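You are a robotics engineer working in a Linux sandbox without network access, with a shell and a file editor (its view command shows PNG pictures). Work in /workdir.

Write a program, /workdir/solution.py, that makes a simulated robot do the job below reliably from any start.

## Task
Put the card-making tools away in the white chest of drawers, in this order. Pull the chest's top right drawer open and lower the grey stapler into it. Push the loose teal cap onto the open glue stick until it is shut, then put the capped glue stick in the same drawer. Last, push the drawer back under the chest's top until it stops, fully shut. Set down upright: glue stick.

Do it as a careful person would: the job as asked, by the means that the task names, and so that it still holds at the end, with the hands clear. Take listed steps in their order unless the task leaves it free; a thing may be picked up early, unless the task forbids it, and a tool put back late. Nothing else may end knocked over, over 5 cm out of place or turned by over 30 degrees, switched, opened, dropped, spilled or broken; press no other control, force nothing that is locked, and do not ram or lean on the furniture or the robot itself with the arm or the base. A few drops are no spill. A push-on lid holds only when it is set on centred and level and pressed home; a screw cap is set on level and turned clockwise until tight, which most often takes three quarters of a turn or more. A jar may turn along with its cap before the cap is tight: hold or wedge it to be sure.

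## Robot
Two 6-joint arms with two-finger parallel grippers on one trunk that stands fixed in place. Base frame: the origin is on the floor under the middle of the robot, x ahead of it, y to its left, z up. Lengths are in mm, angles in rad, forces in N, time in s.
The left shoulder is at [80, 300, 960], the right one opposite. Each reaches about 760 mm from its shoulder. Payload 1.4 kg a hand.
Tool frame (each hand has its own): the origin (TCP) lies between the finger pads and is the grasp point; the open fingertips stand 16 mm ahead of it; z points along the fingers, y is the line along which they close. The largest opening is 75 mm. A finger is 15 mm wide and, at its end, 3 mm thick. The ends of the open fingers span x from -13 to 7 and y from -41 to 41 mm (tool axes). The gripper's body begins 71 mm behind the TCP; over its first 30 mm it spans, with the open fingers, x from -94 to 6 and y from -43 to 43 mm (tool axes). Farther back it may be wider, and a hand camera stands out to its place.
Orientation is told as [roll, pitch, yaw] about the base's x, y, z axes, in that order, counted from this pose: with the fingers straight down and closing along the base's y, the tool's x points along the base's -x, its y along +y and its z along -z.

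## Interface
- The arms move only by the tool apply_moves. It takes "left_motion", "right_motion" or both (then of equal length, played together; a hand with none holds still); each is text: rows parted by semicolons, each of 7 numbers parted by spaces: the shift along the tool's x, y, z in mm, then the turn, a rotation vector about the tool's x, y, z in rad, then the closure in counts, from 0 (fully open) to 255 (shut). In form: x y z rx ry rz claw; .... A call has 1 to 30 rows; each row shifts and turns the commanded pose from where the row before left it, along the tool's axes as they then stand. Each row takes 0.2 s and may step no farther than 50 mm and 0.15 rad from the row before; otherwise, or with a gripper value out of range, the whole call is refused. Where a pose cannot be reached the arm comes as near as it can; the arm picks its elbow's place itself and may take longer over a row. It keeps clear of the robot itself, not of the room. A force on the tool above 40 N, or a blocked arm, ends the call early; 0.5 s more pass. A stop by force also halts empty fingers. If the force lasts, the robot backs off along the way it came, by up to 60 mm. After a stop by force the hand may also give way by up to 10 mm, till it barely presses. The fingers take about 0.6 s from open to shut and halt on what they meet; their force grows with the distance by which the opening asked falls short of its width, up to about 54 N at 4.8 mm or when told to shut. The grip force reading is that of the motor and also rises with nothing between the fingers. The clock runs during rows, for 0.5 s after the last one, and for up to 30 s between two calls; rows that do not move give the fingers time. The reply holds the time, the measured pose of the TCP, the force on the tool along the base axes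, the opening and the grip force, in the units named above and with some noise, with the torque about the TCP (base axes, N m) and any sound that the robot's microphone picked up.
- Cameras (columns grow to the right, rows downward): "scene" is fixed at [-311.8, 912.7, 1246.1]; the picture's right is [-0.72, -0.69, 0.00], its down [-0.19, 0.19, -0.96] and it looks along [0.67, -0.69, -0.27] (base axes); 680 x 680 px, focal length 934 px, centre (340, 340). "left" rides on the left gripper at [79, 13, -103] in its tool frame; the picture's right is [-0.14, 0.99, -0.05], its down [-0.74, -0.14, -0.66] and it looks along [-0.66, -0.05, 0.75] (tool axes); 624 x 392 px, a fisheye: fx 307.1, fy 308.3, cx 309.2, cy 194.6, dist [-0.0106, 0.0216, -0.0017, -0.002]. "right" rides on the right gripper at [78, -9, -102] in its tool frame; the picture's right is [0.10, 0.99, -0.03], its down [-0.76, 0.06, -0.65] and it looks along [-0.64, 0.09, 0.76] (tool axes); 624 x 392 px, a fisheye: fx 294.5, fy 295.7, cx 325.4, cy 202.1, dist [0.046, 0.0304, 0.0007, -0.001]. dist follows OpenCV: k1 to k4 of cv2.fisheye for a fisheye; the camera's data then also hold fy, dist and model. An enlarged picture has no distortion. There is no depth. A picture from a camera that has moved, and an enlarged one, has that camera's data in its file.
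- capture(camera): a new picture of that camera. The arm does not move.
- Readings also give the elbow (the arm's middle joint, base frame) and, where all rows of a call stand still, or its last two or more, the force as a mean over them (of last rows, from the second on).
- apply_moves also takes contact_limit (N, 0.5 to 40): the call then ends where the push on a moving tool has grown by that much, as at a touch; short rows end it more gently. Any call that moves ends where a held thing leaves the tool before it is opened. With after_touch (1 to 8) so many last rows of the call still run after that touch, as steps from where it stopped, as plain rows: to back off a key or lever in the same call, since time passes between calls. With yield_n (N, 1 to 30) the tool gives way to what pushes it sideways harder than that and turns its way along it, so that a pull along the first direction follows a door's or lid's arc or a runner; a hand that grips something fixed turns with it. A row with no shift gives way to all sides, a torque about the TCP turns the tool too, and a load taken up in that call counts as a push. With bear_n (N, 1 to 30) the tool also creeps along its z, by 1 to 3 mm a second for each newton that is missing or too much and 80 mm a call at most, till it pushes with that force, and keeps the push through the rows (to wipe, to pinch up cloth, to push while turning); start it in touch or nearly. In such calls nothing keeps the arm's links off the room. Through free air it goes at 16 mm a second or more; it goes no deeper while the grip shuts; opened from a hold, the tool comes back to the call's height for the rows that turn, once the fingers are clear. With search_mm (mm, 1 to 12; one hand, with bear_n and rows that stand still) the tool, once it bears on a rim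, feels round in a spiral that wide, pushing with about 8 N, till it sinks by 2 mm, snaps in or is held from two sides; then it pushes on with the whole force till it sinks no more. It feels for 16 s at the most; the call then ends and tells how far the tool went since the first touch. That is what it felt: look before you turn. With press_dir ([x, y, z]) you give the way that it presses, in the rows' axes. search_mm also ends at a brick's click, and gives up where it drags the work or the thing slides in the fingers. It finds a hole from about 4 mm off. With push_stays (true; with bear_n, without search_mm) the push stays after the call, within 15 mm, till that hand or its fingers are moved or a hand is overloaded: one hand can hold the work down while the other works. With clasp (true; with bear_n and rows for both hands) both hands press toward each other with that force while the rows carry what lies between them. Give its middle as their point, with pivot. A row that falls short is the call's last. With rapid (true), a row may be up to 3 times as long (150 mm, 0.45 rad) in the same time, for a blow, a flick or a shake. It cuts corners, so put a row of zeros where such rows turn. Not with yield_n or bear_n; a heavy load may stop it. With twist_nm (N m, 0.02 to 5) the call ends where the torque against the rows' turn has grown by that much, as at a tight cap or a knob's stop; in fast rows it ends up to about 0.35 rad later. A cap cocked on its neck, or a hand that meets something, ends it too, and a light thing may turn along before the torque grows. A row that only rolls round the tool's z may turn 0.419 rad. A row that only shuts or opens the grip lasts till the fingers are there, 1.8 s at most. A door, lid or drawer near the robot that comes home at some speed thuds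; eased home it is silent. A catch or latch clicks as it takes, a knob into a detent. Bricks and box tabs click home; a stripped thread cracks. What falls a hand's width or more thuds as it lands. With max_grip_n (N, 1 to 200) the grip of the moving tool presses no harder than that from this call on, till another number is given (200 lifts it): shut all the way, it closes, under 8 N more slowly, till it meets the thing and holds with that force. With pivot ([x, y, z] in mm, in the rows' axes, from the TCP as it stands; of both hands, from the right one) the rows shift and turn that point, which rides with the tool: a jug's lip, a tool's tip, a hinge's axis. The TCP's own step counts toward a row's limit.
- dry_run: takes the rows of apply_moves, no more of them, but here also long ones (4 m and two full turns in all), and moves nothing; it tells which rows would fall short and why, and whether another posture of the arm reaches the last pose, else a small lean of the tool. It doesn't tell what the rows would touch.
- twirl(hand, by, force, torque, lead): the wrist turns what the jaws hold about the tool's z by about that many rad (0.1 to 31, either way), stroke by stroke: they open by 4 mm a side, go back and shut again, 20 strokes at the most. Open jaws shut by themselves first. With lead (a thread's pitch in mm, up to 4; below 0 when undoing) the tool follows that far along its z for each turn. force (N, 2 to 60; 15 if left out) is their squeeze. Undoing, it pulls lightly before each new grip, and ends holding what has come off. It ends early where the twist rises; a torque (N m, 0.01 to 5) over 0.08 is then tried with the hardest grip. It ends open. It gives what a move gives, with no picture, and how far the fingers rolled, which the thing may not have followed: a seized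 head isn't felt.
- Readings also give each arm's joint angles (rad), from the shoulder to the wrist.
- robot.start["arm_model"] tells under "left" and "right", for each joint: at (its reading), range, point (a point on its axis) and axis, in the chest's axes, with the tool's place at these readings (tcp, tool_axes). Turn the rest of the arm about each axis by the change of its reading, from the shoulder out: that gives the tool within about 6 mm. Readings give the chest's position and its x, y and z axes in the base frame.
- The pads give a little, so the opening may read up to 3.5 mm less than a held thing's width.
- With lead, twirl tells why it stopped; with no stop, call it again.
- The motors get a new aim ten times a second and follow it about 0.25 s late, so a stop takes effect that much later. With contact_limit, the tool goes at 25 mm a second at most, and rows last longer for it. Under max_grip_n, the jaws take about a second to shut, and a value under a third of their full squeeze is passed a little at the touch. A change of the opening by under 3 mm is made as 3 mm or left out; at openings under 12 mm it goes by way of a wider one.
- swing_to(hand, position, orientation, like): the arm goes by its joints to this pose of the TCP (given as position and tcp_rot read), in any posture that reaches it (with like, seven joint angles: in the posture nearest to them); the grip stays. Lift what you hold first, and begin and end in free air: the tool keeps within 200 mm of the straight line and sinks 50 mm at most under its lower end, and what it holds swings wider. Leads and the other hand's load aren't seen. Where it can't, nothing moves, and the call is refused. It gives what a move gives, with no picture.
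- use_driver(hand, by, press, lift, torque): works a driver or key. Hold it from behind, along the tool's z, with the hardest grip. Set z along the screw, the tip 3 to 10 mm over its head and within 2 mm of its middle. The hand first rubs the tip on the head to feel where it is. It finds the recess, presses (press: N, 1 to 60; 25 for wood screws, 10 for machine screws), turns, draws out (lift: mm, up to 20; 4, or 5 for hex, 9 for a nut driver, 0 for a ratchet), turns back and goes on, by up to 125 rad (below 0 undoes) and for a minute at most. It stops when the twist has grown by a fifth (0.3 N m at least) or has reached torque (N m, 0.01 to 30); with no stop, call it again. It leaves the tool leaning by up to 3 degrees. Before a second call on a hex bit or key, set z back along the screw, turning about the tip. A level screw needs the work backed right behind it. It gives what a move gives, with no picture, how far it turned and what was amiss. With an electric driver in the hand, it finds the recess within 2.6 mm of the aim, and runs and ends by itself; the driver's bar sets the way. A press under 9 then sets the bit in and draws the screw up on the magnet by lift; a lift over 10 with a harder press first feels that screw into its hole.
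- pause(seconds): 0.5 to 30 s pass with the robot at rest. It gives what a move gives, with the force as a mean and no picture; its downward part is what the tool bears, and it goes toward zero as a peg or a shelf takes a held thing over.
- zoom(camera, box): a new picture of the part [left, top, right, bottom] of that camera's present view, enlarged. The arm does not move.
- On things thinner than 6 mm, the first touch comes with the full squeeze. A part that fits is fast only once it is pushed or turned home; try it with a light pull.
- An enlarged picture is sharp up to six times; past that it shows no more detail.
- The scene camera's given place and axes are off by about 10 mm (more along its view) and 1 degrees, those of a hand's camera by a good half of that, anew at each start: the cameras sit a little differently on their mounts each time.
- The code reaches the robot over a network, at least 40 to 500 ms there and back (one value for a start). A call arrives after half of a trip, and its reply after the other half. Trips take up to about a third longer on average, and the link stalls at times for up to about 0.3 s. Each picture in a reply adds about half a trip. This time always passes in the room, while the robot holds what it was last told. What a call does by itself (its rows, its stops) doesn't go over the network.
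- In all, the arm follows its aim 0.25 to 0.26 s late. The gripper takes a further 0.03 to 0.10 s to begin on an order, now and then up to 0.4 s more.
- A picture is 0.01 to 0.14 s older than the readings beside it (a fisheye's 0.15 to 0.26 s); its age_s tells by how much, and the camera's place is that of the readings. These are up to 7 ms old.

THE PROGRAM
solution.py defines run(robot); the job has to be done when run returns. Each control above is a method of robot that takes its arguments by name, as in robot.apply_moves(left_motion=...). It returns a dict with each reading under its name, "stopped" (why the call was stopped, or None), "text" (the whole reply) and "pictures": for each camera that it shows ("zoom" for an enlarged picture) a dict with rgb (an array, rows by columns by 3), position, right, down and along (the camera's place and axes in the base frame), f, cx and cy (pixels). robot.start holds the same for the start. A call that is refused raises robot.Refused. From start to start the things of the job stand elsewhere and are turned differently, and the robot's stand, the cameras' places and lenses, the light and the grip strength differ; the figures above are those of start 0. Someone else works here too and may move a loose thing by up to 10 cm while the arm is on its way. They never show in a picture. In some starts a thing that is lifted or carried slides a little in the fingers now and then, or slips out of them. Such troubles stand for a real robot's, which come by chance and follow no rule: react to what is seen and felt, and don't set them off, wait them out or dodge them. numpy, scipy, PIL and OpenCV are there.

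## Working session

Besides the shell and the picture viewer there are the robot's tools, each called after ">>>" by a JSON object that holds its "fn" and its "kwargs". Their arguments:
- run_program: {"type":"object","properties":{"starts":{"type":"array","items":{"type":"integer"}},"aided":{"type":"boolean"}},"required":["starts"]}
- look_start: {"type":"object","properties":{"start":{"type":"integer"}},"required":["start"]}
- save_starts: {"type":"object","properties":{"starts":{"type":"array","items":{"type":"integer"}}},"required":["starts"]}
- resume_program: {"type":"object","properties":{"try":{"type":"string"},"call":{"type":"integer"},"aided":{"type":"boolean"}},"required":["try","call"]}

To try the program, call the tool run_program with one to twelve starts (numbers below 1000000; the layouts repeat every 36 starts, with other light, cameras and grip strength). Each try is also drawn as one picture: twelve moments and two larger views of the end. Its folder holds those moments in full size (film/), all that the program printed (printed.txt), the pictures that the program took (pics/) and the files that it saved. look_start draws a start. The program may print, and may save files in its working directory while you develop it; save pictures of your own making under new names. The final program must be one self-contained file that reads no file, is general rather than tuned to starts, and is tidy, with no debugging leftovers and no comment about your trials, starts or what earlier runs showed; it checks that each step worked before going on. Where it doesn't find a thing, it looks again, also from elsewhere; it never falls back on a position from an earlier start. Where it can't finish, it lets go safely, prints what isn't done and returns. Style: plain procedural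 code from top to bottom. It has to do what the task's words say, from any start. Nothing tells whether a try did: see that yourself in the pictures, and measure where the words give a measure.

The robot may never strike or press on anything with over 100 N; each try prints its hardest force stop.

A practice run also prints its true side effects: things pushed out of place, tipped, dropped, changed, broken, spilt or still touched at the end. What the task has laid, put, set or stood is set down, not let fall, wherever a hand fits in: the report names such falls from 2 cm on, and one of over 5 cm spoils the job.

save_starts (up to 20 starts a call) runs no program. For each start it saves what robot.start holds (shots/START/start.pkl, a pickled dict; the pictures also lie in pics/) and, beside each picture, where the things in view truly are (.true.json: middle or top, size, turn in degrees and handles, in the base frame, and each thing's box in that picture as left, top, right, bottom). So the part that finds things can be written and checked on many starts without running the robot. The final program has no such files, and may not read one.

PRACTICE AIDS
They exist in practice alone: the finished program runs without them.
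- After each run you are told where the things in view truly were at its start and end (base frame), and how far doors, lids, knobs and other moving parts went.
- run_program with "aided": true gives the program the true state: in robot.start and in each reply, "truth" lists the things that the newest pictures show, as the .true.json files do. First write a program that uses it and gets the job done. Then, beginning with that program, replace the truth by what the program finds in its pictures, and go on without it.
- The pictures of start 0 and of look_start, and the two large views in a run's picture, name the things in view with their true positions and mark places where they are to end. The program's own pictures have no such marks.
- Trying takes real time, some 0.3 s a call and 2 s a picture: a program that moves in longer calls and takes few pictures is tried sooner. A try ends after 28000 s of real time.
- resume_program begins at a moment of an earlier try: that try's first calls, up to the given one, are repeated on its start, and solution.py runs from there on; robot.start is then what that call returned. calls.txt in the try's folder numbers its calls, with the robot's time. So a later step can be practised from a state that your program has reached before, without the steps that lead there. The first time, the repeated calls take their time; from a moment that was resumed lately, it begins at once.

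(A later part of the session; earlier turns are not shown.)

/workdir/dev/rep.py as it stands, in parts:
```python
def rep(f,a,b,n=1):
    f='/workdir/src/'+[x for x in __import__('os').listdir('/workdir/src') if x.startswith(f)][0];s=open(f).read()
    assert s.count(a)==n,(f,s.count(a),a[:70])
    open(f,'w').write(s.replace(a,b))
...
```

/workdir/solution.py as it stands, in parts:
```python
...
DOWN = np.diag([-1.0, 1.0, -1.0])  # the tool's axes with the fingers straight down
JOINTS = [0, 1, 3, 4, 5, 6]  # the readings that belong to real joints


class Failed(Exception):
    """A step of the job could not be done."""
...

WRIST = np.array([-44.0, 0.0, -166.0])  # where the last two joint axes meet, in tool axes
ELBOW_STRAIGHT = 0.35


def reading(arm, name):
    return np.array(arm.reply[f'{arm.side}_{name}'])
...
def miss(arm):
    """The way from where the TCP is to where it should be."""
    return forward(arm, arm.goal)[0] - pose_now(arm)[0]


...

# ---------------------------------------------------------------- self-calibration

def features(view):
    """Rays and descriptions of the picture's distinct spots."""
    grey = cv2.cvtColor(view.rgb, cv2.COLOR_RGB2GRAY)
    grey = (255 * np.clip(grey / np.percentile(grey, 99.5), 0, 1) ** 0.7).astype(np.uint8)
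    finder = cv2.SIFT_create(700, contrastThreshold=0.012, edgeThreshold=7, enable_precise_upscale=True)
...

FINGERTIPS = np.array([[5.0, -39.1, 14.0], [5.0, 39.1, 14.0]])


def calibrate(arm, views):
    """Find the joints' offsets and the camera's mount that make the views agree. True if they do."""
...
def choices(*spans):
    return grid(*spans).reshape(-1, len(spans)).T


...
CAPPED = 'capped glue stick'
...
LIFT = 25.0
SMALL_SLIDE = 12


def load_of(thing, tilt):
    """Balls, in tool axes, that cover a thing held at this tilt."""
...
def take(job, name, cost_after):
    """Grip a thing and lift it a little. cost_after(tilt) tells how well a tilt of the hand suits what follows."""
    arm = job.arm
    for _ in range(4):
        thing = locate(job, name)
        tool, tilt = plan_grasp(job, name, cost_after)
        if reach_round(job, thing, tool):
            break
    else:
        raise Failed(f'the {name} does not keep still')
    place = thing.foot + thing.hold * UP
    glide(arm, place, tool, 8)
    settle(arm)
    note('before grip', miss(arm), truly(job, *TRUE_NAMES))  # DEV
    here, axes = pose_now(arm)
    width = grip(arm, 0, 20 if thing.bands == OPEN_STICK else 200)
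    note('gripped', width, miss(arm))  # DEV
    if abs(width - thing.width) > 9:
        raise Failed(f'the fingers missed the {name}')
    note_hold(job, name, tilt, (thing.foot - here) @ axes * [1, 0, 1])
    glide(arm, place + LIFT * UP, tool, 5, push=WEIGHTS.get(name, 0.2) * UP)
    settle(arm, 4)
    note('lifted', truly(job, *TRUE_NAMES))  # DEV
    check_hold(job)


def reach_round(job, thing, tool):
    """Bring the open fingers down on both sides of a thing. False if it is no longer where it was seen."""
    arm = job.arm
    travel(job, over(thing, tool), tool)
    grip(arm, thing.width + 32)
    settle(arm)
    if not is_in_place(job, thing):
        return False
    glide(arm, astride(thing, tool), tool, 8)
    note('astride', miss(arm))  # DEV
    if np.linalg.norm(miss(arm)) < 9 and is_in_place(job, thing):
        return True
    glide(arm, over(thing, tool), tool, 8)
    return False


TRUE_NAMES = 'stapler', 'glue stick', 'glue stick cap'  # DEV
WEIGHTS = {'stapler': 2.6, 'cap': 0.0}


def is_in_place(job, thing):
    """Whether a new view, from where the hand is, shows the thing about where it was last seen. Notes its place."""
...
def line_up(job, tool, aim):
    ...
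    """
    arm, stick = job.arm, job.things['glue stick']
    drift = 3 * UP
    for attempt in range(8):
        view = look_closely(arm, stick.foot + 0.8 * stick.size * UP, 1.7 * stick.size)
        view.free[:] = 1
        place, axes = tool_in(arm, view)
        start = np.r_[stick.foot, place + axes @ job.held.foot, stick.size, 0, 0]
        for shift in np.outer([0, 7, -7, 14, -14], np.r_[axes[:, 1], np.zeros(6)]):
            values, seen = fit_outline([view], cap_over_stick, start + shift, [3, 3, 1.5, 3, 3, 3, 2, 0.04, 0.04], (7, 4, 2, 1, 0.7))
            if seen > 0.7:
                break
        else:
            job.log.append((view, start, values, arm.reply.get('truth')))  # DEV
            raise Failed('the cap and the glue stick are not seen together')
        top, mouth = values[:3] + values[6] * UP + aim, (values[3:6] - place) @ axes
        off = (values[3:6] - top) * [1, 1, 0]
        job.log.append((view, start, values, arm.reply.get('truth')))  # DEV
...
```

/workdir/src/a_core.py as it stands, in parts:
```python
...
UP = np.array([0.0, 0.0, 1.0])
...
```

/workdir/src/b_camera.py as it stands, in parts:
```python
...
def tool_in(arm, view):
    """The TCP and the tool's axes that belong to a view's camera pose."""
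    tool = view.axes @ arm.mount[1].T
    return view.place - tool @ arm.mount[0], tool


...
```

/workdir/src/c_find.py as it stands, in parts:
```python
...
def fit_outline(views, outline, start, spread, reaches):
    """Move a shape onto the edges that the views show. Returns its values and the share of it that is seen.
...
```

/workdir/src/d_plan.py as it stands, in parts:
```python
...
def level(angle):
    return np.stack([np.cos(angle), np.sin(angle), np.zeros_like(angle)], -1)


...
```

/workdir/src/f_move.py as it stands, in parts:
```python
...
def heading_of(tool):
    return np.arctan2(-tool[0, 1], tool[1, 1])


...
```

```bash
cd /workdir && cat src/c_find.py src/d_plan.py
```

```text
# ---------------------------------------------------------------- fitting shapes to pictures

def nearest_edges(image, pixels, outward, reach):
    """How far outward from each pixel the image falls most steeply, and by how much it falls there."""
    steps = np.arange(-reach - 3, reach + 3.1, 0.25)
    along = outward[:, ::-1] * [1, -1]
    line = pixels[:, None] + steps[:, None] * outward[:, None]
    profile = np.mean([sample(image, line + k * along[:, None], np.nan) for k in (-1, 0, 1)], 0)
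    fall = np.nan_to_num(-ndimage.gaussian_filter1d(profile, 2.5, order=1) * 10)[:, 12:-12]
    best = (fall * (1 - 0.4 * (steps[12:-12] / reach) ** 2)).argmax(1)
    return steps[12:-12][best], fall[np.arange(len(best)), best]


def fit_outline(views, outline, start, spread, reaches):
    """Move a shape onto the edges that the views show. Returns its values and the share of it that is seen.

    outline(values, view) lists curves, each with an image that is higher inside and with a point inside.
    spread tells how far the values may be from start (one by one, or as rows of joint changes).
    reaches tells how far (mm) edges are sought in each round. Each view may shift a little, for the play in the joints.
    """
    spread = np.diag(spread) if np.ndim(spread) == 1 else spread
    count = len(spread)
    state = np.zeros(count + 2 * len(views))
    for reach in reaches:
        values = start + state[:count] @ spread
        rows, misses, weights = [], [], []
        for number, view in enumerate(views):
            own = slice(count + 2 * number, count + 2 * number + 2)
            play = 0.0015 * view.focal[0]
            nudged = [outline(values + step, view) for step in spread / 1000]
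            for k, (image, points, inside) in enumerate(outline(values, view)):
                pixels = project(view, points)
                outward = unit(np.gradient(pixels, axis=0)[:, ::-1] * [1, -1] + 1e-9)
                outward *= np.sign(((pixels - project(view, inside)) * outward).sum(1, keepdims=True))
                span = max(1.5, reach * view.focal[0] / np.linalg.norm(points.mean(0) - view.place))
                shifted = pixels + state[own] * play
                miss, fall = nearest_edges(image, shifted, outward, span)
                row = np.zeros((len(points), len(state)))
                row[:, :count] = ((project(view, np.array([n[k][1] for n in nudged])) - pixels) * outward).sum(2).T * 1000
                row[:, own] = outward * play
                shown = is_free(view, shifted - 2 * outward) & is_free(view, shifted + 2 * outward)
                rows.append(row[shown] / (span / 3))
                misses.append(miss[shown] / (span / 3))
                weights.append(np.clip(fall[shown] / 0.06 - 0.4, 0, 1))
        rows, misses, weights = np.vstack(rows), np.concatenate(misses), np.concatenate(weights)
        step = np.zeros(len(state))
        for _ in range(8):
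            trust = weights / (1 + (misses - rows @ step) ** 2) ** 1.5 / 3
            step = np.linalg.solve(rows.T * trust @ rows + np.eye(len(state)), rows.T @ (trust * misses) - state)
        state += step
    seen = (weights * (np.abs(misses - rows @ step) < 2)).sum() / max(len(weights), 20)
    return start + state[:count] @ spread, seen


def shown_at(view, image, points):
    """What an image shows at points in space; NaN where the view doesn't reach them."""
    pixels = project(view, points)
    return np.where(is_free(view, pixels), sample(image, pixels), np.nan)


def agreed(layers, share=0.5, least=2):
    """The value that this share of the layers stay under; NaN where too few of them have one."""
    layers = np.sort(layers, axis=0)
    count = np.isfinite(layers).sum(0)
    value = np.take_along_axis(layers, np.round(share * np.maximum(count - 1, 0)).astype(int)[None], 0)[0]
    return np.where(count >= least, value, np.nan)


def grid(*spans):
    return np.stack(np.meshgrid(*spans, indexing='ij'), -1).astype(float)


# ---------------------------------------------------------------- finding the chest

# The chest's own axes: x to the right as one faces it, y inward, z up, from the middle of the top's front edge.
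TOP_SIZE = np.array([732.0, 430.0])


def chest_at(values):
    return SimpleNamespace(origin=np.array(values[:3]), yaw=values[3], axes=about(2, values[3]), width=values[4])


def in_room(chest, points):
    return chest.origin + np.asarray(points, float) @ chest.axes.T


def on_chest(chest, points):
    return (points - chest.origin) @ chest.axes


def top_outline(values, view):
    chest = chest_at(values)
    right = np.array([chest.width / 2, 0, 0])
    side = np.linspace([0, 15, 0], [0, 0.8 * TOP_SIZE[1], 0], 14)
    edges = (np.linspace(right, -right, 32)[1:-1], [0, 5, 0]), (side + right, [-5, 0, 0]), (side - right, [5, 0, 0])
    return [(view.plain, in_room(chest, edge), in_room(chest, edge + inward)) for edge, inward in edges]


def find_chest(arm, views):
    """The chest's top: a light rectangle whose edges lie at the same place in all views. None if there is none."""
    cell, half = 6.0, 150
    span = np.arange(-half, half + 1) * cell
    wide, deep = np.round(TOP_SIZE / cell).astype(int)
    for view in views:
        view.plain = np.where(cv2.dilate(view.blue, np.ones((5, 5))) > 0.2, np.nan, view.light)
    best = (0, None)
    for height in range(800, 900, 15):
        floor = grid(span, span, [height])[:, :, 0] + arm.points[0] * [1, 1, 0]
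        slopes = np.array([np.gradient(np.log(shown_at(view, view.plain, floor) + 0.07)) for view in views])
        slopes = np.nan_to_num(agreed(slopes)).transpose(1, 2, 0)
        slopes /= np.maximum(np.linalg.norm(slopes, axis=2, keepdims=True), 0.12)
        for yaw in np.radians(np.arange(-180, 180, 1.5)):
            axes = about(2, yaw)[:2, :2]
            back = np.c_[axes[::-1, ::-1], half - axes[::-1, ::-1] @ [half, half]]
            turned = cv2.warpAffine(slopes @ axes, back, slopes.shape[:2], flags=cv2.WARP_INVERSE_MAP + cv2.INTER_LINEAR)
            sides = cv2.boxFilter(turned[..., 0], -1, (deep, 3), anchor=(0, 1), normalize=False)
            front = cv2.boxFilter(turned[..., 1], -1, (3, wide), anchor=(1, wide - 1), normalize=False)
            score = front[wide:] - sides[wide:] + ndimage.maximum_filter1d(sides, 3, axis=0)[:-wide]
            score[:, :half] = 0
            if score.max() > best[0]:
                middle = (np.unravel_index(score.argmax(), score.shape) + np.array([wide / 2 - half, -half])) * cell
                best = (score.max(), [*(arm.points[0][:2] + axes @ middle), height, yaw, TOP_SIZE[0]])
    if best[1] is None:
        return None
    values, seen = fit_outline(views, top_outline, best[1], [10, 10, 15, 0.03, 8], (14, 8, 4, 3))
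    note('chest', best[0], np.array(best[1]), values, seen)  # DEV
    return chest_at(values) if seen > 0.5 else None


def top_grid(chest):
    span = np.arange(-chest.width / 2, chest.width / 2, 3)
    return in_room(chest, grid(span, np.arange(-30, TOP_SIZE[1], 3), [0])[:, :, 0])


# ---------------------------------------------------------------- finding the glue stick and its cap

# Bands from the foot up: bottom, top and radius as shares of the open stick's height, and whether teal.
FOOT, BODY = (0, 0.11, 0.138, True), (0.11, 0.706, 0.146, False)
OPEN_STICK = FOOT, BODY, (0.706, 0.876, 0.1225, True), (0.876, 1, 0.112, False)
SHUT_STICK = FOOT, BODY, (0.706, 1.114, 0.15, True)
CAP = (0, 0.408, 0.15, True),


def round_outline(bands):
    """The outline of a round thing's teal bands. Values: the foot's place, the size and the axis' slope."""
    def outline(values, view):
        foot, size, axis = values[:3], values[3], unit(np.r_[values[4:6], 1])
        toward = view.place - foot
        toward = toward - toward @ axis * axis
        ahead, aside = unit(toward), unit(np.cross(axis, toward))
        curves = []
        for number, (bottom, top, radius, teal) in enumerate(bands):
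            if not teal:
                continue

            def ring(height, angles, radius=radius):
                height, angles = (a[:, None] for a in np.broadcast_arrays(height, angles))
                return foot + size * (height * axis + radius * (np.cos(angles) * ahead + np.sin(angles) * aside))

            rim = np.arccos(min(0.9, radius * size / np.linalg.norm(toward)))
            arc = np.linspace(-0.7, 0.7, 9) * rim
            heights = np.linspace(bottom, top, int((top - bottom) * 30) + 3)[1:-1]
            upper = ring(top, arc, bands[number + 1][2]) if number + 1 < len(bands) else ring(top, arc + np.pi, radius - 0.004)
            middle = ring([(bottom + top) / 2], 0)
            curves += [(view.tint, ring(bottom, arc), ring(top, arc)), (view.tint, upper, ring(bottom, arc))]
            curves += [(view.tint, ring(heights, side * rim), middle) for side in (-1, 1)]
        return curves
    return outline


def find_round(views, bands, feet, sizes):
    """The best fit of a round, upright thing that stands on one of these places, or None."""
    feet = feet.reshape(-1, 3)
    best = (0.12, None)
    for size in sizes:
        scores = []
        for view in views:
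            ahead = unit((view.place - feet) * [1, 1, 0])
            aside = np.cross(UP, ahead)
            inside, outside = [], []
            for bottom, top, radius, teal in bands:
                middle = feet + size * (bottom + top) / 2 * UP
                (inside if teal else outside).append(middle + size * radius * ahead)
            inside.append(feet + 4 * UP + size * bands[0][2] * ahead)
            (inside if teal else outside).append(feet + (size * top - 4) * UP + size * radius * ahead)
            outside.append(feet + (size * bands[0][2] + 7) * ahead)
            beside = [middle + side * (size * radius + 6) * aside for side in (-1, 1)]
            inside, outside, beside = (shown_at(view, view.teal, np.array(p)) for p in (inside, outside, beside))
            scores.append(np.minimum(inside, 0.4).min(0) - np.fmax(np.r_[outside, beside], 0).mean(0) * 2)
        score = np.nan_to_num(agreed(scores, least=min(len(views), 1 + len(views) // 4)))
        if score.max() > best[0]:
            best = (score.max(), np.r_[feet[score.argmax()], size, 0, 0])
    if best[1] is None:
        return None
    values, seen = fit_outline(views, round_outline(bands), best[1], [6, 6, 3, 6, 1e-3, 1e-3], (7, 4, 2, 1))
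    note('round', len(bands), best[0], values, seen)  # DEV
    return values if seen > 0.5 else None


# ---------------------------------------------------------------- finding the stapler

STAPLER = np.array([150.0, 38.0, 58.0])


def base_edges(yaw):
    """The four straight edges of the stapler's base, from its middle: the outward direction and the points of each."""
    for side in range(4):
        outward, (out, along) = level(yaw + side * np.pi / 2), np.roll(STAPLER[:2], side) / 2
        yield outward, out * outward + np.outer(np.linspace(7 - along, along - 7, 20), np.cross(UP, outward))


def base_outline(start):
    """The edges of the stapler's black base that face the camera. Values: the foot's place and the direction."""
    def outline(values, view):
        return [(view.black, values[:3] + edge, values[:3] + edge - 5 * outward)
                for (outward, edge), (first, at) in zip(base_edges(values[3]), base_edges(start[3]))
                if unit(view.place - start[:3] - at.mean(0)) @ first > 0.1]
    return outline


def find_stapler(views, floor):
    """The middle of the stapler's foot and its direction, or None: a grey back over a long black base.

    floor is a grid of points, 3 mm apart, on the surface that it stands on.
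    """
    steps = unit(np.array([floor[1, 0], floor[0, 1]]) - floor[0, 0])
    black = np.float32([shown_at(view, view.black, floor) for view in views])
    fall = np.stack([-9 * ndimage.gaussian_filter(black, (0, 1.5, 1.5), order, radius=3) / 2 for order in ((0, 1, 0), (0, 0, 1))], -1)
    toward = np.float32([unit(view.place - floor) @ steps.T for view in views]) * np.isfinite(fall)
    fall = np.nan_to_num(fall)
    grey = [shown_at(view, np.float32((view.black < 0.8) & (view.blue < 0.22)), floor + 48 * UP) for view in views]
    grey = np.float32(np.nan_to_num(agreed(grey, 0.3, 1), nan=0.8))

    def mean_along(image, points):
        kernel = np.zeros((55, 55), np.float32)
        np.add.at(kernel, tuple(np.round(points @ steps.T / 3).astype(int).T + 27), 1 / len(points))
        return cv2.filter2D(image, -1, kernel, borderType=cv2.BORDER_CONSTANT)

    best = (0.56, None)
    for yaw in np.radians(np.arange(0, 180, 3)):
        found, sought = 0, 6
        for outward, edge in base_edges(yaw):
            outward = np.float32(steps @ outward)
            facing = np.clip(4 * toward @ outward - 0.2, 0, 1) * float(np.linalg.norm(edge[0] - edge[-1]) / 8 + 3)
            found = found + mean_along((facing * (fall @ outward)).sum(0), edge)
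            sought = sought + mean_along(facing.sum(0), edge)
        score = found / sought * mean_along(grey, np.outer(np.arange(-60, 61, 6), level(yaw)))
        if score.max() > best[0]:
            best = (score.max(), np.r_[floor.reshape(-1, 3)[score.argmax()], yaw])
    note('stapler', *best)  # DEV
    return None if best[1] is None else fit_stapler(views, best[1])


def fit_stapler(views, start):
    values, seen = fit_outline(views, base_outline(start), start, [5, 5, 1, 0.08], (8, 4, 3))
    note('fit', values, seen)  # DEV
    return values if seen > 0.6 else None


# ---------------------------------------------------------------- finding the handle

HANDLE = np.array([179.0, -26.0, -107.0])  # the middle of the shut top right drawer's bar, in the chest's axes


def drawer_opening(views, chest, handle, expected):
    """How far the drawer's bar, a shining ridge with dark edges, stands out from its shut place, or None.

    Near the expected opening a fainter ridge will do.
    """
    pulls = np.arange(-10, 340, 0.5)
    bar = handle + grid(np.arange(-75, 76, 5), -pulls, [0])[:, :, 0] @ chest.axes.T
    ridges = []
    for view in views:
        across = unit(np.cross(chest.axes[:, 0], bar - view.place))
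        light = np.log(shown_at(view, view.light, bar + np.multiply.outer([-5, 5, -1.5, 0, 1.5], across)) + 0.07)
        ridges.append(np.tanh(5 * agreed(light[2:].max(0) - light[:2].max(0), 0.65, least=8)))
    ridge = np.nansum(ridges, 0) / np.maximum(np.isfinite(ridges).sum(0), 2)
    ridge = ndimage.uniform_filter1d(ridge, 3) * np.where(np.abs(pulls - expected) < 22, 2, 1)
    note('bar', pulls[ridge.argmax()], ridge.max(), ridge[np.abs(pulls - pulls[ridge.argmax()]) > 12].max())  # DEV
    return pulls[ridge.argmax()] if ridge.max() > 0.58 else None


# ---------------------------------------------------------------- keeping clear

# Balls that cover the hand: x, y, z in tool axes and radius. A finger's y counts from its pad.
FINGER_BALLS = np.array([[0, 0, 10, 7], [-3, 2, -2, 9], [-4, 6, -18, 11], [-25, 4, -22, 9], [-6, 9, -36, 14],
                         [-40, 6, -40, 11], [-7, 13, -55, 16], [-45, 8, -56, 13], [-80, 4, -58, 13]])
BODY_BALLS = np.array([[x, y, -86, 22] for x in (-13, -44, -75) for y in (-24, 0, 24)] + [
    [-44, 0, -125, 33], [-44, 0, -166, 40], [15, 0, -123, 12], [50, 0, -123, 14], [98, 0, -123, 30]])

# The top right drawer, from the middle of its bar, in the chest's axes: bar, front, walls and floor.
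DRAWER_FLOOR = -50.0
DRAWER = [([-86, -7, -7], [86, 35, 7]), ([-177, 35, -84], [177, 55, 84]), ([-147, 55, -70], [147, 67, 57]),
          ([-147, 55, -70], [-134, 420, 57]), ([134, 55, -70], [147, 420, 57]), ([-147, 55, -70], [147, 420, DRAWER_FLOOR])]


def block(origin, axes, low, high, rounding=0.0):
    low, high = np.array(low, float), np.array(high, float)
    return origin + axes @ (low + high) / 2, axes, (high - low) / 2 - rounding, rounding


def block_of(thing):
    if thing.bands is None:
        return block(thing.foot, about(2, thing.yaw), STAPLER * [-0.5, -0.5, 0], STAPLER * [0.5, 0.5, 1])
    radius = 0.152 * thing.size
    return block(thing.foot, np.eye(3), [-radius, -radius, -9], [radius, radius, thing.height + 6], radius)


def obstacles(job, but=()):
    """Blocks that the arm keeps off: its stand, the other hand, the chest and the space round it, the things."""
    chest = job.chest
    around = [([-370, 0, -25], [370, 900, 0]), ([-270, -34, -116], [-88, 0, -98]), ([-270, -34, -900], [270, 0, -270]),
              ([378, -900, -900], [900, 900, 900]), ([-900, -900, -900], [-385, 900, -50]),
              ([-900, 10, -900], [-400, 900, 115]), ([-900, 155, 345], [900, 900, 900])]
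    around += [([-365, 8, -900], [365, 900, 0])] * ('drawer' not in but)
    blocks = [block(np.zeros(3), np.eye(3), [-150, -460, 845], [145, 460, 895]),
              block(*forward(job.idle_arm, job.idle_arm.goal)[:2], [-125, -75, -260], [150, 75, 45], 50)]
    blocks += [block(chest.origin, chest.axes, *corners) for corners in around]
    blocks += [block(bar_at(job, job.opened), chest.axes, *corners) for corners in DRAWER if 'drawer' not in but]
    return blocks + [block_of(thing) for name, thing in job.things.items() if name not in but]


def bar_at(job, opened):
    return job.handle - np.multiply.outer(opened, job.chest.axes[:, 1])


def gap_to(blocks, points):
    """The distance from each point to the nearest block; below 0 inside one."""
    flat = points.reshape(-1, 3).T.astype(np.float32)
    gaps = np.full(flat.shape[1], np.inf, np.float32)
    for middle, axes, half, rounding in blocks:
        beyond = np.abs(np.float32(axes.T) @ flat - np.float32(middle @ axes)[:, None]) - np.float32(half)[:, None]
        gaps = np.minimum(gaps, np.sqrt((np.maximum(beyond, 0) ** 2).sum(0)) + np.minimum(beyond.max(0), 0) - float(rounding))
    return gaps.reshape(points.shape[:-1])


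def clearance(arm, blocks, joints, opening, load=(), low=0.0):
    """The least gap between the blocks and the arm with its load (balls), for joint angles of any leading shape.

    The fingertips and the load may come nearer by low to what is under them.
    """
    fingers = np.repeat(FINGER_BALLS + [0, opening / 2, 0, 0], 2, axis=0)
    fingers[::2, 1] *= -1
    balls = np.vstack([*load, fingers, BODY_BALLS])
    tcp, tool, points, _ = forward(arm, joints)
    hand = tcp[..., None, :] + balls[:, :3] @ tool.swapaxes(-1, -2)
    hand[..., :len(load) + 4, 2] += low
    forearm = np.linspace(points[..., 2, :], points[..., 3, :], 6, axis=-2)
    links = np.concatenate([forearm, points[..., 4:5, :]], -2)
    return np.minimum((gap_to(blocks, hand) - balls[:, 3]).min(-1), gap_to(blocks, links).min(-1) - 45)


def strain(arm, blocks, places, tools, opening, **held):
    """How hard each set of poses (along the last leading axis) is to take: 0 at ease, 1 barely, inf not at all."""
    joints, spare = inverse(arm, places, tools)
    gap = clearance(arm, blocks, joints, opening, **held)
    lacks = np.maximum([(0.3 - spare.min(-1)) / 0.25, (24 - gap.min(-1)) / 20], 0)
    return np.where(lacks.max(0) > 1, np.inf, (lacks ** 2).sum(0))


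def cheapest(costs, what):
    if not np.isfinite(costs).any():
        raise NoRoom(f'the arm has no room to {what}')
    return costs.argmin()


def clear_way(arm, blocks, end, opening):
    """Joint angles from where the arm is to end, by way of as many random postures as it takes to keep clear."""
    ends = np.array([arm.goal, end])
    tightest = clearance(arm, blocks, ends, opening) - 3

    def is_clear(joints, margin):
        away = np.linalg.norm(joints[:, None] - ends, axis=2)
        return clearance(arm, blocks, joints, opening) >= np.minimum((tightest + 2 * margin * away).min(1), margin)

    random = np.random.default_rng(0)
    for margin in (30, 18, 8):
        scatter = random.normal(size=(500, 6)) * random.uniform(0.03, 0.6, (500, 1))
        postures = np.linspace(*ends, 5)[random.choice([0, 0, 1, 2, 3, 4, 4], 500)] + scatter
        postures = np.clip(postures, arm.limits[0] + [0, 0, ELBOW_STRAIGHT, 0, 0, 0] + 0.08, arm.limits[1] - 0.08)
        postures = np.vstack([ends, postures[is_clear(postures, margin)]])
        lengths = np.linalg.norm(postures[:, None] - postures, axis=2) ** 1.3 + 0.05
        lengths[0, 1] = lengths[1, 0] = 0.01
        for _ in range(150):
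            onward = dijkstra(lengths, indices=1, return_predecessors=True)[1]
            legs, at = [], 0
            while onward[at] >= 0:
                legs.append(between(arm, postures[at], postures[onward[at]], 20))
                if not is_clear(legs[-1], margin).all():
                    lengths[at, onward[at]] = lengths[onward[at], at] = np.inf
                    break
                at = onward[at]
            if at == 1:
                return np.vstack(legs)
    raise NoRoom('there is no clear way for the arm')


def travel(job, place, tool):
    """Take the empty hand to a pose."""
    arm = job.arm
    end, spare = inverse(arm, place, tool)
    if spare < 0:
        raise Failed('a place is out of reach')
    follow(arm, clear_way(arm, obstacles(job), end, float(reading(arm, 'grip_width'))), rest=2)


def azimuth(arm, place):
    return np.arctan2(place[..., 1] - arm.points[0, 1], place[..., 0] - arm.points[0, 0])


def level(angle):
    return np.stack([np.cos(angle), np.sin(angle), np.zeros_like(angle)], -1)


def choices(*spans):
    return grid(*spans).reshape(-1, len(spans)).T
```

```bash
cd /workdir && cat src/e_job.py; cat dev/t38.py; cat dev/rep.py; cat dev/n.sh
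```

```text
# ---------------------------------------------------------------- looking round

# Hand poses for a look round: reach from the arm's base, height, tilt, spin and lean.
SURVEY = [(270, 1040, 0.25, 0, 0), (320, 1120, 0.5, 0.3, 0), (230, 1015, 0.15, -0.35, 0.2), (310, 1050, 0.35, -0.7, -0.15),
          (270, 1070, 0.3, 0, -0.35), (220, 1020, 0.25, 0.6, 0), (310, 1080, 0.4, 0.5, 0.35), (260, 1015, 0.15, 0, 0.3),
          (280, 1110, 0.45, -0.4, 0.1), (300, 1020, 0.3, -0.6, 0), (270, 1030, 0.2, 0, 0), (310, 1070, 0.4, -0.2, 0.4)]


def likely_sides(robot):
    """Both arms' names; first that of the arm beside which the scene camera shows more teal."""
    picture = robot.start['pictures']['scene']
    view = SimpleNamespace(rgb=picture['rgb'], dist=None, focal=np.full(2, picture['f']),
                           centre=np.array([picture['cx'], picture['cy']]))
    add_colour_maps(view, white_of(view.rgb))
    teal = view.teal > 0.2
    rays = sight_lines(view, np.argwhere(teal)[:, ::-1]) @ camera_axes(picture).T
    points = picture['position'] + rays * (860 - picture['position'][2]) / np.minimum(rays[:, 2:], -0.001)
    near = (np.abs(points[:, 1]) > 300) & (np.hypot(points[:, 0] - 60, np.abs(points[:, 1]) - 300) < 850)
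    vote = (np.sign(points[:, 1]) * (view.teal[teal] - 0.2))[near].sum()
    return ['left', 'right'] if vote >= 0 else ['right', 'left']


def raise_hand(arm, height, tilt):
    """Lift the hand and draw it in toward its shoulder."""
    place = forward(arm, arm.goal)[0]
    angle = azimuth(arm, place)
    if place[2] < 950:
        glide(arm, np.r_[place[:2], 975], attitude(angle, 0.3), 20)
    glide(arm, arm.points[0] * [1, 1, 0] + 245 * level(angle) + height * UP, attitude(angle, tilt), 20)


def look_round(arm, shift):
    """Take pictures from varied poses over this arm's side."""
    raise_hand(arm, 1015, 0.4)
    views = []
    angles = np.linspace(1.35, -0.15, len(SURVEY)) if arm.side == 'left' else np.linspace(0, -1.35, len(SURVEY))
    for angle, (reach, height, tilt, spin, lean) in zip(angles + shift, SURVEY):
        place = arm.points[0] * [1, 1, 0] + reach * level(angle) + height * UP
        follow(arm, between(arm, arm.goal, inverse(arm, place, attitude(angle, tilt, spin, lean))[0]), rest=2)
        views.append(look(arm))
    return views


def look_at(job, point, back=125, turns=(-0.5, 0.5), best_tilt=0.2):
    """Views of a point, with the fingers about back mm from it and the hand turned by about each of the angles."""
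    arm, views = job.arm, []
    skew, tilt, away = choices(np.arange(-1.5, 1.51, 0.25), np.arange(-0.3, 1.01, 0.1), [back, back + 40, back + 90])
    tools = attitude(azimuth(arm, point) + skew, tilt)
    places = point + 30 * tools[..., 0] - away[:, None] * tools[..., 2]
    costs = strain(arm, obstacles(job), places[:, None], tools[:, None], 75) + np.abs(tilt - best_tilt) + (away - back) / 200
    if reading(arm, 'grip_width') < 70:
        grip(arm, 75)
    for wanted in turns:
        best = cheapest(costs + 2 * np.abs(skew - wanted), 'look')
        travel(job, places[best], tools[best])
        views.append(look(arm))
    return views


CAPPED = 'capped glue stick'
BANDS = {'glue stick': OPEN_STICK, 'cap': CAP, CAPPED: SHUT_STICK}
HOLDS = {'glue stick': 0.53, 'cap': 0.27, CAPPED: 0.96}


def new_thing(name, found):
    """A thing's place and measures. hold tells how far over its foot the TCP is when it is gripped."""
    if name == 'stapler':
        return SimpleNamespace(bands=None, foot=found[:3], yaw=found[3], width=STAPLER[1], height=STAPLER[2], hold=32.0)
    bands, size = BANDS[name], found[3]
    return SimpleNamespace(bands=bands, foot=found[:3], size=size, width=0.3 * size, height=bands[-1][1] * size,
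                           hold=HOLDS[name] * size)


def sight(job, name, views, floor):
    """Find a thing among the places of floor and note where it is. True if it is found."""
    found = find_stapler(views, floor) if name == 'stapler' else find_round(views, BANDS[name], floor, (78, 85, 92))
    if found is not None:
        job.things[name] = new_thing(name, found)
    return found is not None


def locate(job, name):
    """Look afresh for a thing on the top: where it last was, then all along the top. Notes others that have moved, too."""
    spots = [(job.things[name].foot + 25 * UP, 125)] if name in job.things else []
    spots += [(in_room(job.chest, [x, 110, 25]), 190) for x in (-240, -80, 120)]
    for point, back in spots:
        views, known = look_at(job, point, back), dict(job.things)
        seen = [other for other in job.on_top if sight(job, other, views, top_grid(job.chest))]
        for other, thing in known.items():
            if other != name and np.linalg.norm(job.things[other].foot - thing.foot) < 15:
                job.things[other] = thing
        if name in seen:
            return job.things[name]
    raise Failed(f'the {name} is not to be seen')


def survey(job):
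    """Choose the arm, calibrate it, and find the chest, its handle and the things on it."""
    arms = job.arm, job.idle_arm
    for (job.arm, job.idle_arm), shift in ((arms, 0), (arms, 0.25), (arms[::-1], 0)):
        arm = job.arm
        views = look_round(arm, shift - 0.05 * job.mishaps)
        agree = calibrate(arm, views)
        if not agree:
            arm.offsets, arm.mount = np.zeros(6), arm.stated_mount
        arm.goal = arm.told + arm.offsets - arm.lead
        job.chest = find_chest(arm, views) if agree else None
        if job.chest and [name for name in ('glue stick', 'cap') if sight(job, name, views, top_grid(job.chest) + 3 * UP)]:
            break
    else:
        raise Failed('the chest is not to be seen')
    job.chest.origin[2] = np.mean([thing.foot[2] for thing in job.things.values()])
    sight(job, 'stapler', views, top_grid(job.chest))
    job.handle = in_room(job.chest, HANDLE)
    job.opened = drawer_opening(views, job.chest, job.handle, 0) or 0.0
    job.survey = views
    raise_hand(job.idle_arm, 1140, 0.9)
    return True


# ---------------------------------------------------------------- the drawer

WIDE_OPEN = 240.0


def on_drawer(job, touch, opened, back=0.0, up=0.0):
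    """The hand's pose at the drawer. touch: the TCP's place from the bar, the tilt, the slants when shut and open."""
    place, tilt, slant, last_slant = touch
    tool = job.chest.axes @ attitude(0.0, tilt, 0.0, slant + (last_slant - slant) * opened / WIDE_OPEN)
    return bar_at(job, opened) + place @ job.chest.axes.T - back * tool[..., 2] + up * UP, tool


def strain_on_drawer(job, touch, stages, opening):
    places, tools = (np.stack(part, 1) for part in zip(*[on_drawer(job, touch, *stage) for stage in stages]))
    return strain(job.arm, obstacles(job, but=['drawer']), places, tools, opening)


def slide_drawer(job, touch, goal, most):
    """Move the drawer in short steps, pushing as much harder as the hand lags, till it is there or resists with most N."""
    arm, outward = job.arm, -job.chest.axes[:, 1]
    way, force = np.sign(goal - job.opened), 0.0
    for _ in range(50):
        job.opened = (pose_now(arm)[0] - on_drawer(job, touch, 0.0)[0]) @ outward
        note('slide', force, job.opened, miss(arm) @ job.chest.axes, reading(arm, 'ft_force') @ job.chest.axes, reading(arm, 'grip_width'), truly(job, 'top right craft chest drawer'))  # DEV
        if way * (goal - job.opened) < 2 or max(force, -way * reading(arm, 'ft_force') @ outward) >= most:
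            break
        force = max(force + np.clip(0.2 * way * miss(arm) @ outward - 0.3, -3, 3), 0)
        pace = 20 if way > 0 or job.opened > 40 else 8
        ahead = job.opened + way * min(pace, abs(goal - job.opened) + 3)
        glide(arm, *on_drawer(job, touch, ahead), 0.35 * pace, push=way * force * outward)
    relax(arm)


def measure_drawer(job):
    """See how far the drawer is open: from near where its bar should be, else from farther off."""
    for back, turns in ((110, (-0.5, 0.5)), (200, (-0.5, 0.5)), (260, (-1, 0, 1))):
        opened = drawer_opening(look_at(job, bar_at(job, job.opened), back, turns), job.chest, job.handle, job.opened)
        if opened is not None:
            job.opened = opened
            return
    raise Failed("the drawer's handle is not to be seen")


def pull_drawer(job):
    """Take the bar from the side, the fingers slanted toward the chest, and pull as far as the arm has room."""
    arm = job.arm
    aside, tilt, slant, goal = choices([0, 15], np.arange(-0.4, 0.75, 0.1), np.arange(0.6, 1.25, 0.1), WIDE_OPEN - np.arange(0, 111, 10))
    touch = np.outer(aside, [1, 0, 0]) + [0, -2, 2], tilt, slant, slant
    stages = [(job.opened, 32), (job.opened,), (goal / 2,), (goal,), (goal, 32), (goal, 32, 60), (goal, 32, 120)]
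    costs = 2 * strain_on_drawer(job, touch, stages, 34) + np.abs(slant - 1.1) / 3 + np.abs(tilt) / 3 + aside * job.mishaps
    best = cheapest(costs - goal / 200 - (goal > WIDE_OPEN - 25) / 2, 'pull the drawer')
    touch = [part[best] for part in touch]
    note('pull', costs[best], *touch, goal[best])  # DEV
    grip(arm, 34)
    travel(job, *on_drawer(job, touch, job.opened, 32))
    glide(arm, *on_drawer(job, touch, job.opened), 8)
    settle(arm)
    if 6 < grip(arm, 0) < 25:
        slide_drawer(job, touch, goal[best], 34)
    grip(arm, 34)
    glide(arm, *on_drawer(job, touch, job.opened, 32))
    glide(arm, *on_drawer(job, touch, job.opened, 32, 120 * (job.opened > 100)))


def shove_drawer(job, goal, most):
    """Move the drawer with the shut fingers: inward by its face, outward by the back of its front."""
    arm, way = job.arm, np.sign(goal - job.opened)
    aside, tilt = choices(np.arange(-100, 101, 20), np.arange(-0.4, 0.85, 0.1))
    place, slants, away = ([0, 20, 50], (1.0, 0.45), (30, 0)) if way < 0 else ([0, 76, 50], (-0.1, -0.1), (0, 75))
    touch = np.outer(aside, [1, 0, 0]) + place, tilt, *slants
    first, last = np.array([job.opened, max(goal, 0)]) - 14 * way
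    stages = [(first, 0, 75), (first,), ((first + last) / 2,), (max(goal, 0) + 10,), (last, *away)]
    best = cheapest(strain_on_drawer(job, touch, stages, 0) + np.abs(aside) / 200 + np.abs(tilt) / 2, 'move the drawer')
    touch = touch[0][best], tilt[best], *slants
    note('shove', *touch, strain_on_drawer(job, (touch[0][None], tilt[best:best + 1], *slants), stages, 0))  # DEV
    grip(arm, 0)
    travel(job, *on_drawer(job, touch, first, *((0, 75) if job.opened > 80 else away)))
    glide(arm, *on_drawer(job, touch, first))
    slide_drawer(job, touch, goal, most)
    glide(arm, *on_drawer(job, touch, job.opened - 20 * way))
    glide(arm, *on_drawer(job, touch, job.opened - 20 * way, *away))


def open_drawer(job):
    if job.opened < 110:
        pull_drawer(job)
    if 110 <= job.opened < WIDE_OPEN - 35:
        measure_drawer(job)
        shove_drawer(job, WIDE_OPEN - 25, 30)
    measure_drawer(job)
    return job.opened > WIDE_OPEN - 45


def shut_drawer(job):
    try:
        shove_drawer(job, -30, min(22 + 6 * job.mishaps, 34))
    except NoRoom:
        shove_drawer(job, 0.7 * job.opened, 30)
    measure_drawer(job)
    return job.opened < 5
from load import *
from sheet import sheet
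ims=[]
for s,ks in ((139,(1,3)),(141,(1,2))):
    job=pickle.load(open(f'/workdir/runs/024_start{s}/log.pkl','rb'))
    for k in ks:
        v,start,values,_=job.log[k]
        if len(values)!=9: print('skip',s,k);continue
        values,seen=fit_outline([v], cap_over_stick, start, [3, 3, 1.5, 3, 3, 3, 2, 0.04, 0.04], (7, 4, 2, 1, 0.7));print(s,k,seen,(values-start).round(2))
        im=draw(v,np.vstack([c[1] for c in cap_over_stick(start,v)]),k=1,col=(255,255,0),r=2)
        ims.append(draw(v,np.vstack([c[1] for c in cap_over_stick(values,v)]),k=1,im=im,r=2)[:,150:-150])
sheet(ims,4,350)
def rep(f,a,b,n=1):
    f='/workdir/src/'+[x for x in __import__('os').listdir('/workdir/src') if x.startswith(f)][0];s=open(f).read()
    assert s.count(a)==n,(f,s.count(a),a[:70])
    open(f,'w').write(s.replace(a,b))
def repdef(f,name,new):
    import re
    f='/workdir/src/'+[x for x in __import__('os').listdir('/workdir/src') if x.startswith(f)][0];s=open(f).read()
    m=re.search(r'^def '+name+r'\(.*?(?=^\n\n\S|\Z)',s,re.S|re.M);assert m,name
    open(f,'w').write(s[:m.start()]+new.strip('\n')+'\n'+s[m.end():] if new else s[:m.start()-2]+s[m.end():])
# usage: n.sh RUN 'regex' [starts...]
r=$1; p=$2; shift; shift
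for d in $(if [ $# -eq 0 ]; then ls -d /workdir/runs/${r}_*; else for s in "$@"; do echo /workdir/runs/${r}_start$s; done; fi); do echo "== ${d##*start}"; grep -E "^($p)" $d/notes.txt | sed -E 's/ +/ /g; s/\[ /[/g; s/(line up.*true \[[^]]*\]).*/\1/; s/\. / /g; s/,//g' | cut -c1-${W:-150}; done
```

```bash
cd /workdir && cat dev/load.py && cat > dev/t39.py <<'EOF'
from load import *
import glob
def fit(v,start,sh):
    return fit_outline([v], cap_over_stick, start+sh, [3, 3, 1.5, 3, 3, 3, 2, 0.04, 0.04], (7, 4, 2, 1, 0.7))
for d in sorted(glob.glob('/workdir/runs/024_start*')):
    job=pickle.load(open(d+'/log.pkl','rb'))
    for k,(v,start,values,truth) in enumerate(job.log):
        if len(values)!=9: continue
        val,seen=fit(v,start,0)
        if seen>0.78: continue
        place,axes=tool_in(job.arm,v)
        ahead=level(heading_of(axes))
        shifts=[np.r_[a*axes[:,1],np.zeros(6)] for a in (7,-7)]+[np.r_[0,0,0,a*w,0,0,0] for w in (UP,ahead) for a in (6,-6)]
        T={t['name']:t for t in truth}
        tr=(np.array(T['glue stick cap']['centre'])-T['glue stick']['centre'])[:2] if 'glue stick' in T and 'glue stick cap' in T else np.zeros(2)
        out=[(round(seen,2),round(np.linalg.norm((val[3:6]-val[:3])[:2]-tr),1))]
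        for sh in shifts:
            val,seen=fit(v,start,sh); out.append((round(seen,2),round(np.linalg.norm((val[3:6]-val[:3])[:2]-tr),1)))
        print(d[-3:],k,' '.join('%.2f/%.1f'%o for o in out))
EOF
cd dev && python t39.py
```

```text
from util import *
import time
OFFLINE=True
for f in sorted(glob.glob('/workdir/src/*.py')): exec(compile(open(f).read(),f,'exec'))
SV=[1,2,5,8,9,13,15,20,22,25,26,46]
def survey_log(n,run='007'):
    L=pickle.load(open(f'/workdir/runs/{run}_start{n}/log.pkl','rb'))
    side=[list(r['pictures'])[0] for t,r in L if t=='v'][0]
    arm=new_arm(SimpleNamespace(start=L[0][1]),side)
    return arm,[as_view(arm,r['pictures'][side]) for t,r in L if t=='v']
def calibrated(n):
    f=f'/workdir/dev/cal{n}.pkl'
    if not os.path.exists(f):
        arm,views=survey_log(n);calibrate(arm,views);pickle.dump((arm,views),open(f,'wb'))
    arm,views=pickle.load(open(f,"rb"))
    arm.white=white_of([v.rgb for v in views])
    for v in views: add_colour_maps(v,arm.white)
    return arm,views
def draw(v,pts=(),k=2,col=(255,0,0),im=None,r=1,gain=1.3):
    if im is None: im=cv2.resize(np.clip(v.rgb*gain,0,255).astype(np.uint8),None,fx=k,fy=k,interpolation=cv2.INTER_CUBIC)
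    if len(pts):
      for p in project(v,np.reshape(pts,(-1,3))):
        if abs(p).max()<5000:cv2.circle(im,tuple(np.round(((p+.5)*k-.5)*16).astype(int).tolist()),int(r*16),col,-1,cv2.LINE_AA,4)
    return im
def run_views(d,zoom=False):
    from PIL import Image
    d='/workdir/runs/'+d;job=pickle.load(open(d+'/log.pkl','rb'));arm=job.arm;arm.reply=dict(arm.reply);arm.reply[arm.side+'_grip_width']=75;V={}
    for f in sorted(glob.glob(d+'/pics/*_%s.png'%('zoom' if zoom else arm.side))):
        p=json.load(open(f[:-4]+'.json'));p={k:np.array(v) if isinstance(v,list) else v for k,v in p.items()};p['rgb']=np.array(Image.open(f).convert('RGB'))
        V[int(os.path.basename(f)[:3])]=as_view(arm,p)
    return job,V
129 5 0.76/0.8 0.78/1.2 0.58/4.6 0.82/1.0 0.80/2.1 0.80/3.8 0.82/1.9
139 1 0.64/1.8 0.63/1.9 0.64/1.9 0.76/2.4 0.65/1.5 0.77/4.1 0.65/9.5
139 3 0.77/1.9 0.76/1.9 0.79/1.9 0.76/2.3 0.75/1.7 0.82/0.8 0.79/2.6
140 2 0.77/1.4 0.77/1.4 0.76/1.2 0.81/0.3 0.76/3.2 0.80/3.5 0.79/0.2
141 2 0.68/1.1 0.69/1.1 0.67/1.2 0.77/1.7 0.62/2.0 0.74/0.9 0.67/8.5
141 4 0.78/1.9 0.77/2.0 0.76/2.0 0.76/1.5 0.78/3.0 0.78/3.0 0.81/1.2
```

```bash
cd /workdir/dev && python - <<'EOF'
from rep import *
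rep('f_',"np.linalg.norm(miss(arm)) < 9 and","np.linalg.norm(miss(arm)) < 15 and")
rep('g_',"""        for shift in np.outer([0, 7, -7, 14, -14], np.r_[axes[:, 1], np.zeros(6)]):
""","""        for aside, higher in choices([0, 7, -7, 14, -14], [0, 6]).T:
            shift = np.r_[aside * axes[:, 1], higher * UP, 0, 0, 0]
""")
rep('a_',"""WRIST = np.array([-44.0, 0.0, -166.0])  # where the last two joint axes meet, in tool axes
ELBOW_STRAIGHT = 0.35


""","")
rep('a_',"""JOINTS = [0, 1, 3, 4, 5, 6]  # the readings that belong to real joints
""","""JOINTS = [0, 1, 3, 4, 5, 6]  # the readings that belong to real joints
WRIST = np.array([-44.0, 0.0, -166.0])  # where the last two joint axes meet, in tool axes
ELBOW_STRAIGHT = 0.35  # the elbow is kept bent by more than this
""")
rep('b_',"""FINGERTIPS = np.array([[5.0, -39.1, 14.0], [5.0, 39.1, 14.0]])


""","")
rep('b_',"""# ---------------------------------------------------------------- self-calibration

""","""# ---------------------------------------------------------------- self-calibration

FINGERTIPS = np.array([[5.0, -39.1, 14.0], [5.0, 39.1, 14.0]])  # of the open fingers, in tool axes


""")
rep('f_',"""TRUE_NAMES = 'stapler', 'glue stick', 'glue stick cap'  # DEV
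WEIGHTS = {'stapler': 2.6, 'cap': 0.0}


""","")
rep('f_',"""SMALL_SLIDE = 12
""","""SMALL_SLIDE = 12
WEIGHTS = {'stapler': 2.6, 'glue stick': 0.2, 'cap': 0.0, CAPPED: 0.2}
TRUE_NAMES = 'stapler', 'glue stick', 'glue stick cap'  # DEV
""")
rep('f_',"WEIGHTS.get(name, 0.2)","WEIGHTS[name]")
EOF
cat > final.py <<'EOF'
import glob,re
s=''.join(open(f).read() for f in sorted(glob.glob('/workdir/src/*.py')) if 'dev_note' not in f)
s=''.join(l for l in s.splitlines(True) if not l.rstrip().endswith('# DEV'))
s=re.sub(r'\n{4,}','\n\n\n',s).rstrip('\n')+'\n'
open('/workdir/solution.py','w').write(s)
EOF
python final.py && cd .. && python -c "import solution" && wc solution.py && grep -nE "DEV|note\(|truth|truly|pickle|open\(|\.log\b" solution.py; python -m pyflakes solution.py; awk 'length>125' solution.py | wc -l; awk 'length>120' solution.py | wc -l
```

```text
 1597  9874 76232 solution.py
537:        slopes = np.array([np.gradient(np.log(shown_at(view, view.plain, floor) + 0.07)) for view in views])
699:        light = np.log(shown_at(view, view.light, bar + np.multiply.outer([-5, 5, -1.5, 0, 1.5], across)) + 0.07)
1229:    down, right = np.gradient(cv2.GaussianBlur(np.log(view.rgb + 12.0), (0, 0), 1.2), axis=(0, 1))
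7
19
python3.13: No module named pyflakes
```

```bash
cd /workdir && cat > dev/unused.py <<'EOF'
import ast,re
src=open('/workdir/solution.py').read();t=ast.parse(src)
loads={n.id for n in ast.walk(t) if isinstance(n,ast.Name) and isinstance(n.ctx,ast.Load)}
for n in t.body:
    if isinstance(n,(ast.FunctionDef,ast.ClassDef)) and n.name not in loads: print('unused def',n.name)
    if isinstance(n,ast.Assign):
        for x in ast.walk(n.targets[0]):
            if isinstance(x,ast.Name) and x.id not in loads: print('unused const',x.id)
    if isinstance(n,(ast.Import,ast.ImportFrom)):
        for a in n.names:
            if (a.asname or a.name) not in loads: print('unused import',a.name)
import builtins
glob={n.name for n in t.body if isinstance(n,(ast.FunctionDef,ast.ClassDef))}|{x.id for n in t.body if isinstance(n,ast.Assign) for x in ast.walk(n.targets[0]) if isinstance(x,ast.Name)}|{a.asname or a.name for n in t.body if isinstance(n,(ast.Import,ast.ImportFrom)) for a in n.names}|set(dir(builtins))
for f in t.body:
    if isinstance(f,ast.FunctionDef):
        L={n.id for n in ast.walk(f) if isinstance(n,ast.Name) and isinstance(n.ctx,ast.Load)}
        S={n.id for n in ast.walk(f) if isinstance(n,ast.Name) and isinstance(n.ctx,ast.Store)}|{a.arg for a in ast.walk(f) if isinstance(a,ast.arg)}|{n.name for n in ast.walk(f) if isinstance(n,(ast.FunctionDef,ast.ExceptHandler)) and n is not f and n.name}
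        if S-L-{'_'}: print(f.name,'unused',S-L-{'_'})
        if L-S-glob: print(f.name,'undefined',L-S-glob)
        if S&(glob-set(dir(builtins))): print(f.name,'shadows',S&glob)
A={n.attr for n in ast.walk(t) if isinstance(n,ast.Attribute) and isinstance(n.ctx,ast.Load)}
print('attrs only stored',{n.attr for n in ast.walk(t) if isinstance(n,ast.Attribute) and isinstance(n.ctx,ast.Store)}-A)
EOF
python dev/unused.py; awk 'length>120 {print FILENAME":"FNR": "$0}' solution.py
```

```text
unused def run
inverse shadows {'miss'}
fingertip_rays shadows {'grid'}
fit_outline shadows {'miss'}
line_up shadows {'attempt'}
attrs only stored set()
solution.py:467:                 row[:, :count] = ((project(view, np.array([n[k][1] for n in nudged])) - pixels) * outward).sum(2).T * 1000
solution.py:543:             turned = cv2.warpAffine(slopes @ axes, back, slopes.shape[:2], flags=cv2.WARP_INVERSE_MAP + cv2.INTER_LINEAR)
solution.py:590:             upper = ring(top, arc, bands[number + 1][2]) if number + 1 < len(bands) else ring(top, arc + np.pi, radius - 0.004)
solution.py:654:     fall = np.stack([-9 * ndimage.gaussian_filter(black, (0, 1.5, 1.5), order, radius=3) / 2 for order in ((0, 1, 0), (0, 0, 1))], -1)
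solution.py:717:           ([-147, 55, -70], [-134, 420, 57]), ([134, 55, -70], [147, 420, 57]), ([-147, 55, -70], [147, 420, DRAWER_FLOOR])]
solution.py:756:         gaps = np.minimum(gaps, np.sqrt((np.maximum(beyond, 0) ** 2).sum(0)) + np.minimum(beyond.max(0), 0) - float(rounding))
solution.py:845: SURVEY = [(270, 1040, 0.25, 0, 0), (320, 1120, 0.5, 0.3, 0), (230, 1015, 0.15, -0.35, 0.2), (310, 1050, 0.35, -0.7, -0.15),
solution.py:891:     costs = strain(arm, obstacles(job), places[:, None], tools[:, None], 75) + np.abs(tilt - best_tilt) + (away - back) / 200
solution.py:924:     """Look afresh for a thing on the top: where it last was, then all along the top. Notes others that have moved, too."""
solution.py:949:         if job.chest and [name for name in ('glue stick', 'cap') if sight(job, name, views, top_grid(job.chest) + 3 * UP)]:
solution.py:980:     """Move the drawer in short steps, pushing as much harder as the hand lags, till it is there or resists with most N."""
solution.py:1007:     aside, tilt, slant, goal = choices([0, 15], np.arange(-0.4, 0.75, 0.1), np.arange(0.6, 1.25, 0.1), WIDE_OPEN - np.arange(0, 111, 10))
solution.py:1010:     costs = 2 * strain_on_drawer(job, touch, stages, 34) + np.abs(slant - 1.1) / 3 + np.abs(tilt) / 3 + aside * job.mishaps
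solution.py:1105:     costs = (costs + strain(job.arm, obstacles(job, [name]), places, tools[:, None], opening, low=18)).reshape(len(TILTS), -1)
solution.py:1238:     """Note how a thing sits in the fingers: the hand's tilt that has it upright, its foot in tool axes, and its looks."""
solution.py:1243:         skin = grid([-0.4 * thing.width], np.arange(-8, 9), np.arange(-8, min(thing.height, BODY[1] * thing.size) + 8, 0.5))
solution.py:1384:     costs = strain(job.arm, obstacles(job, ['glue stick', 'cap']), places, tools[:, None], 45) + skew ** 2 + 2 * (tilt - 0.25) ** 2
solution.py:1396:     Returns the TCP's place that the hand is told for the mouth to be level with the stick's top, and the mouth in tool axes.
solution.py:1407:             values, seen = fit_outline([view], cap_over_stick, start + shift, [3, 3, 1.5, 3, 3, 3, 2, 0.04, 0.04], (7, 4, 2, 1, 0.7))
```

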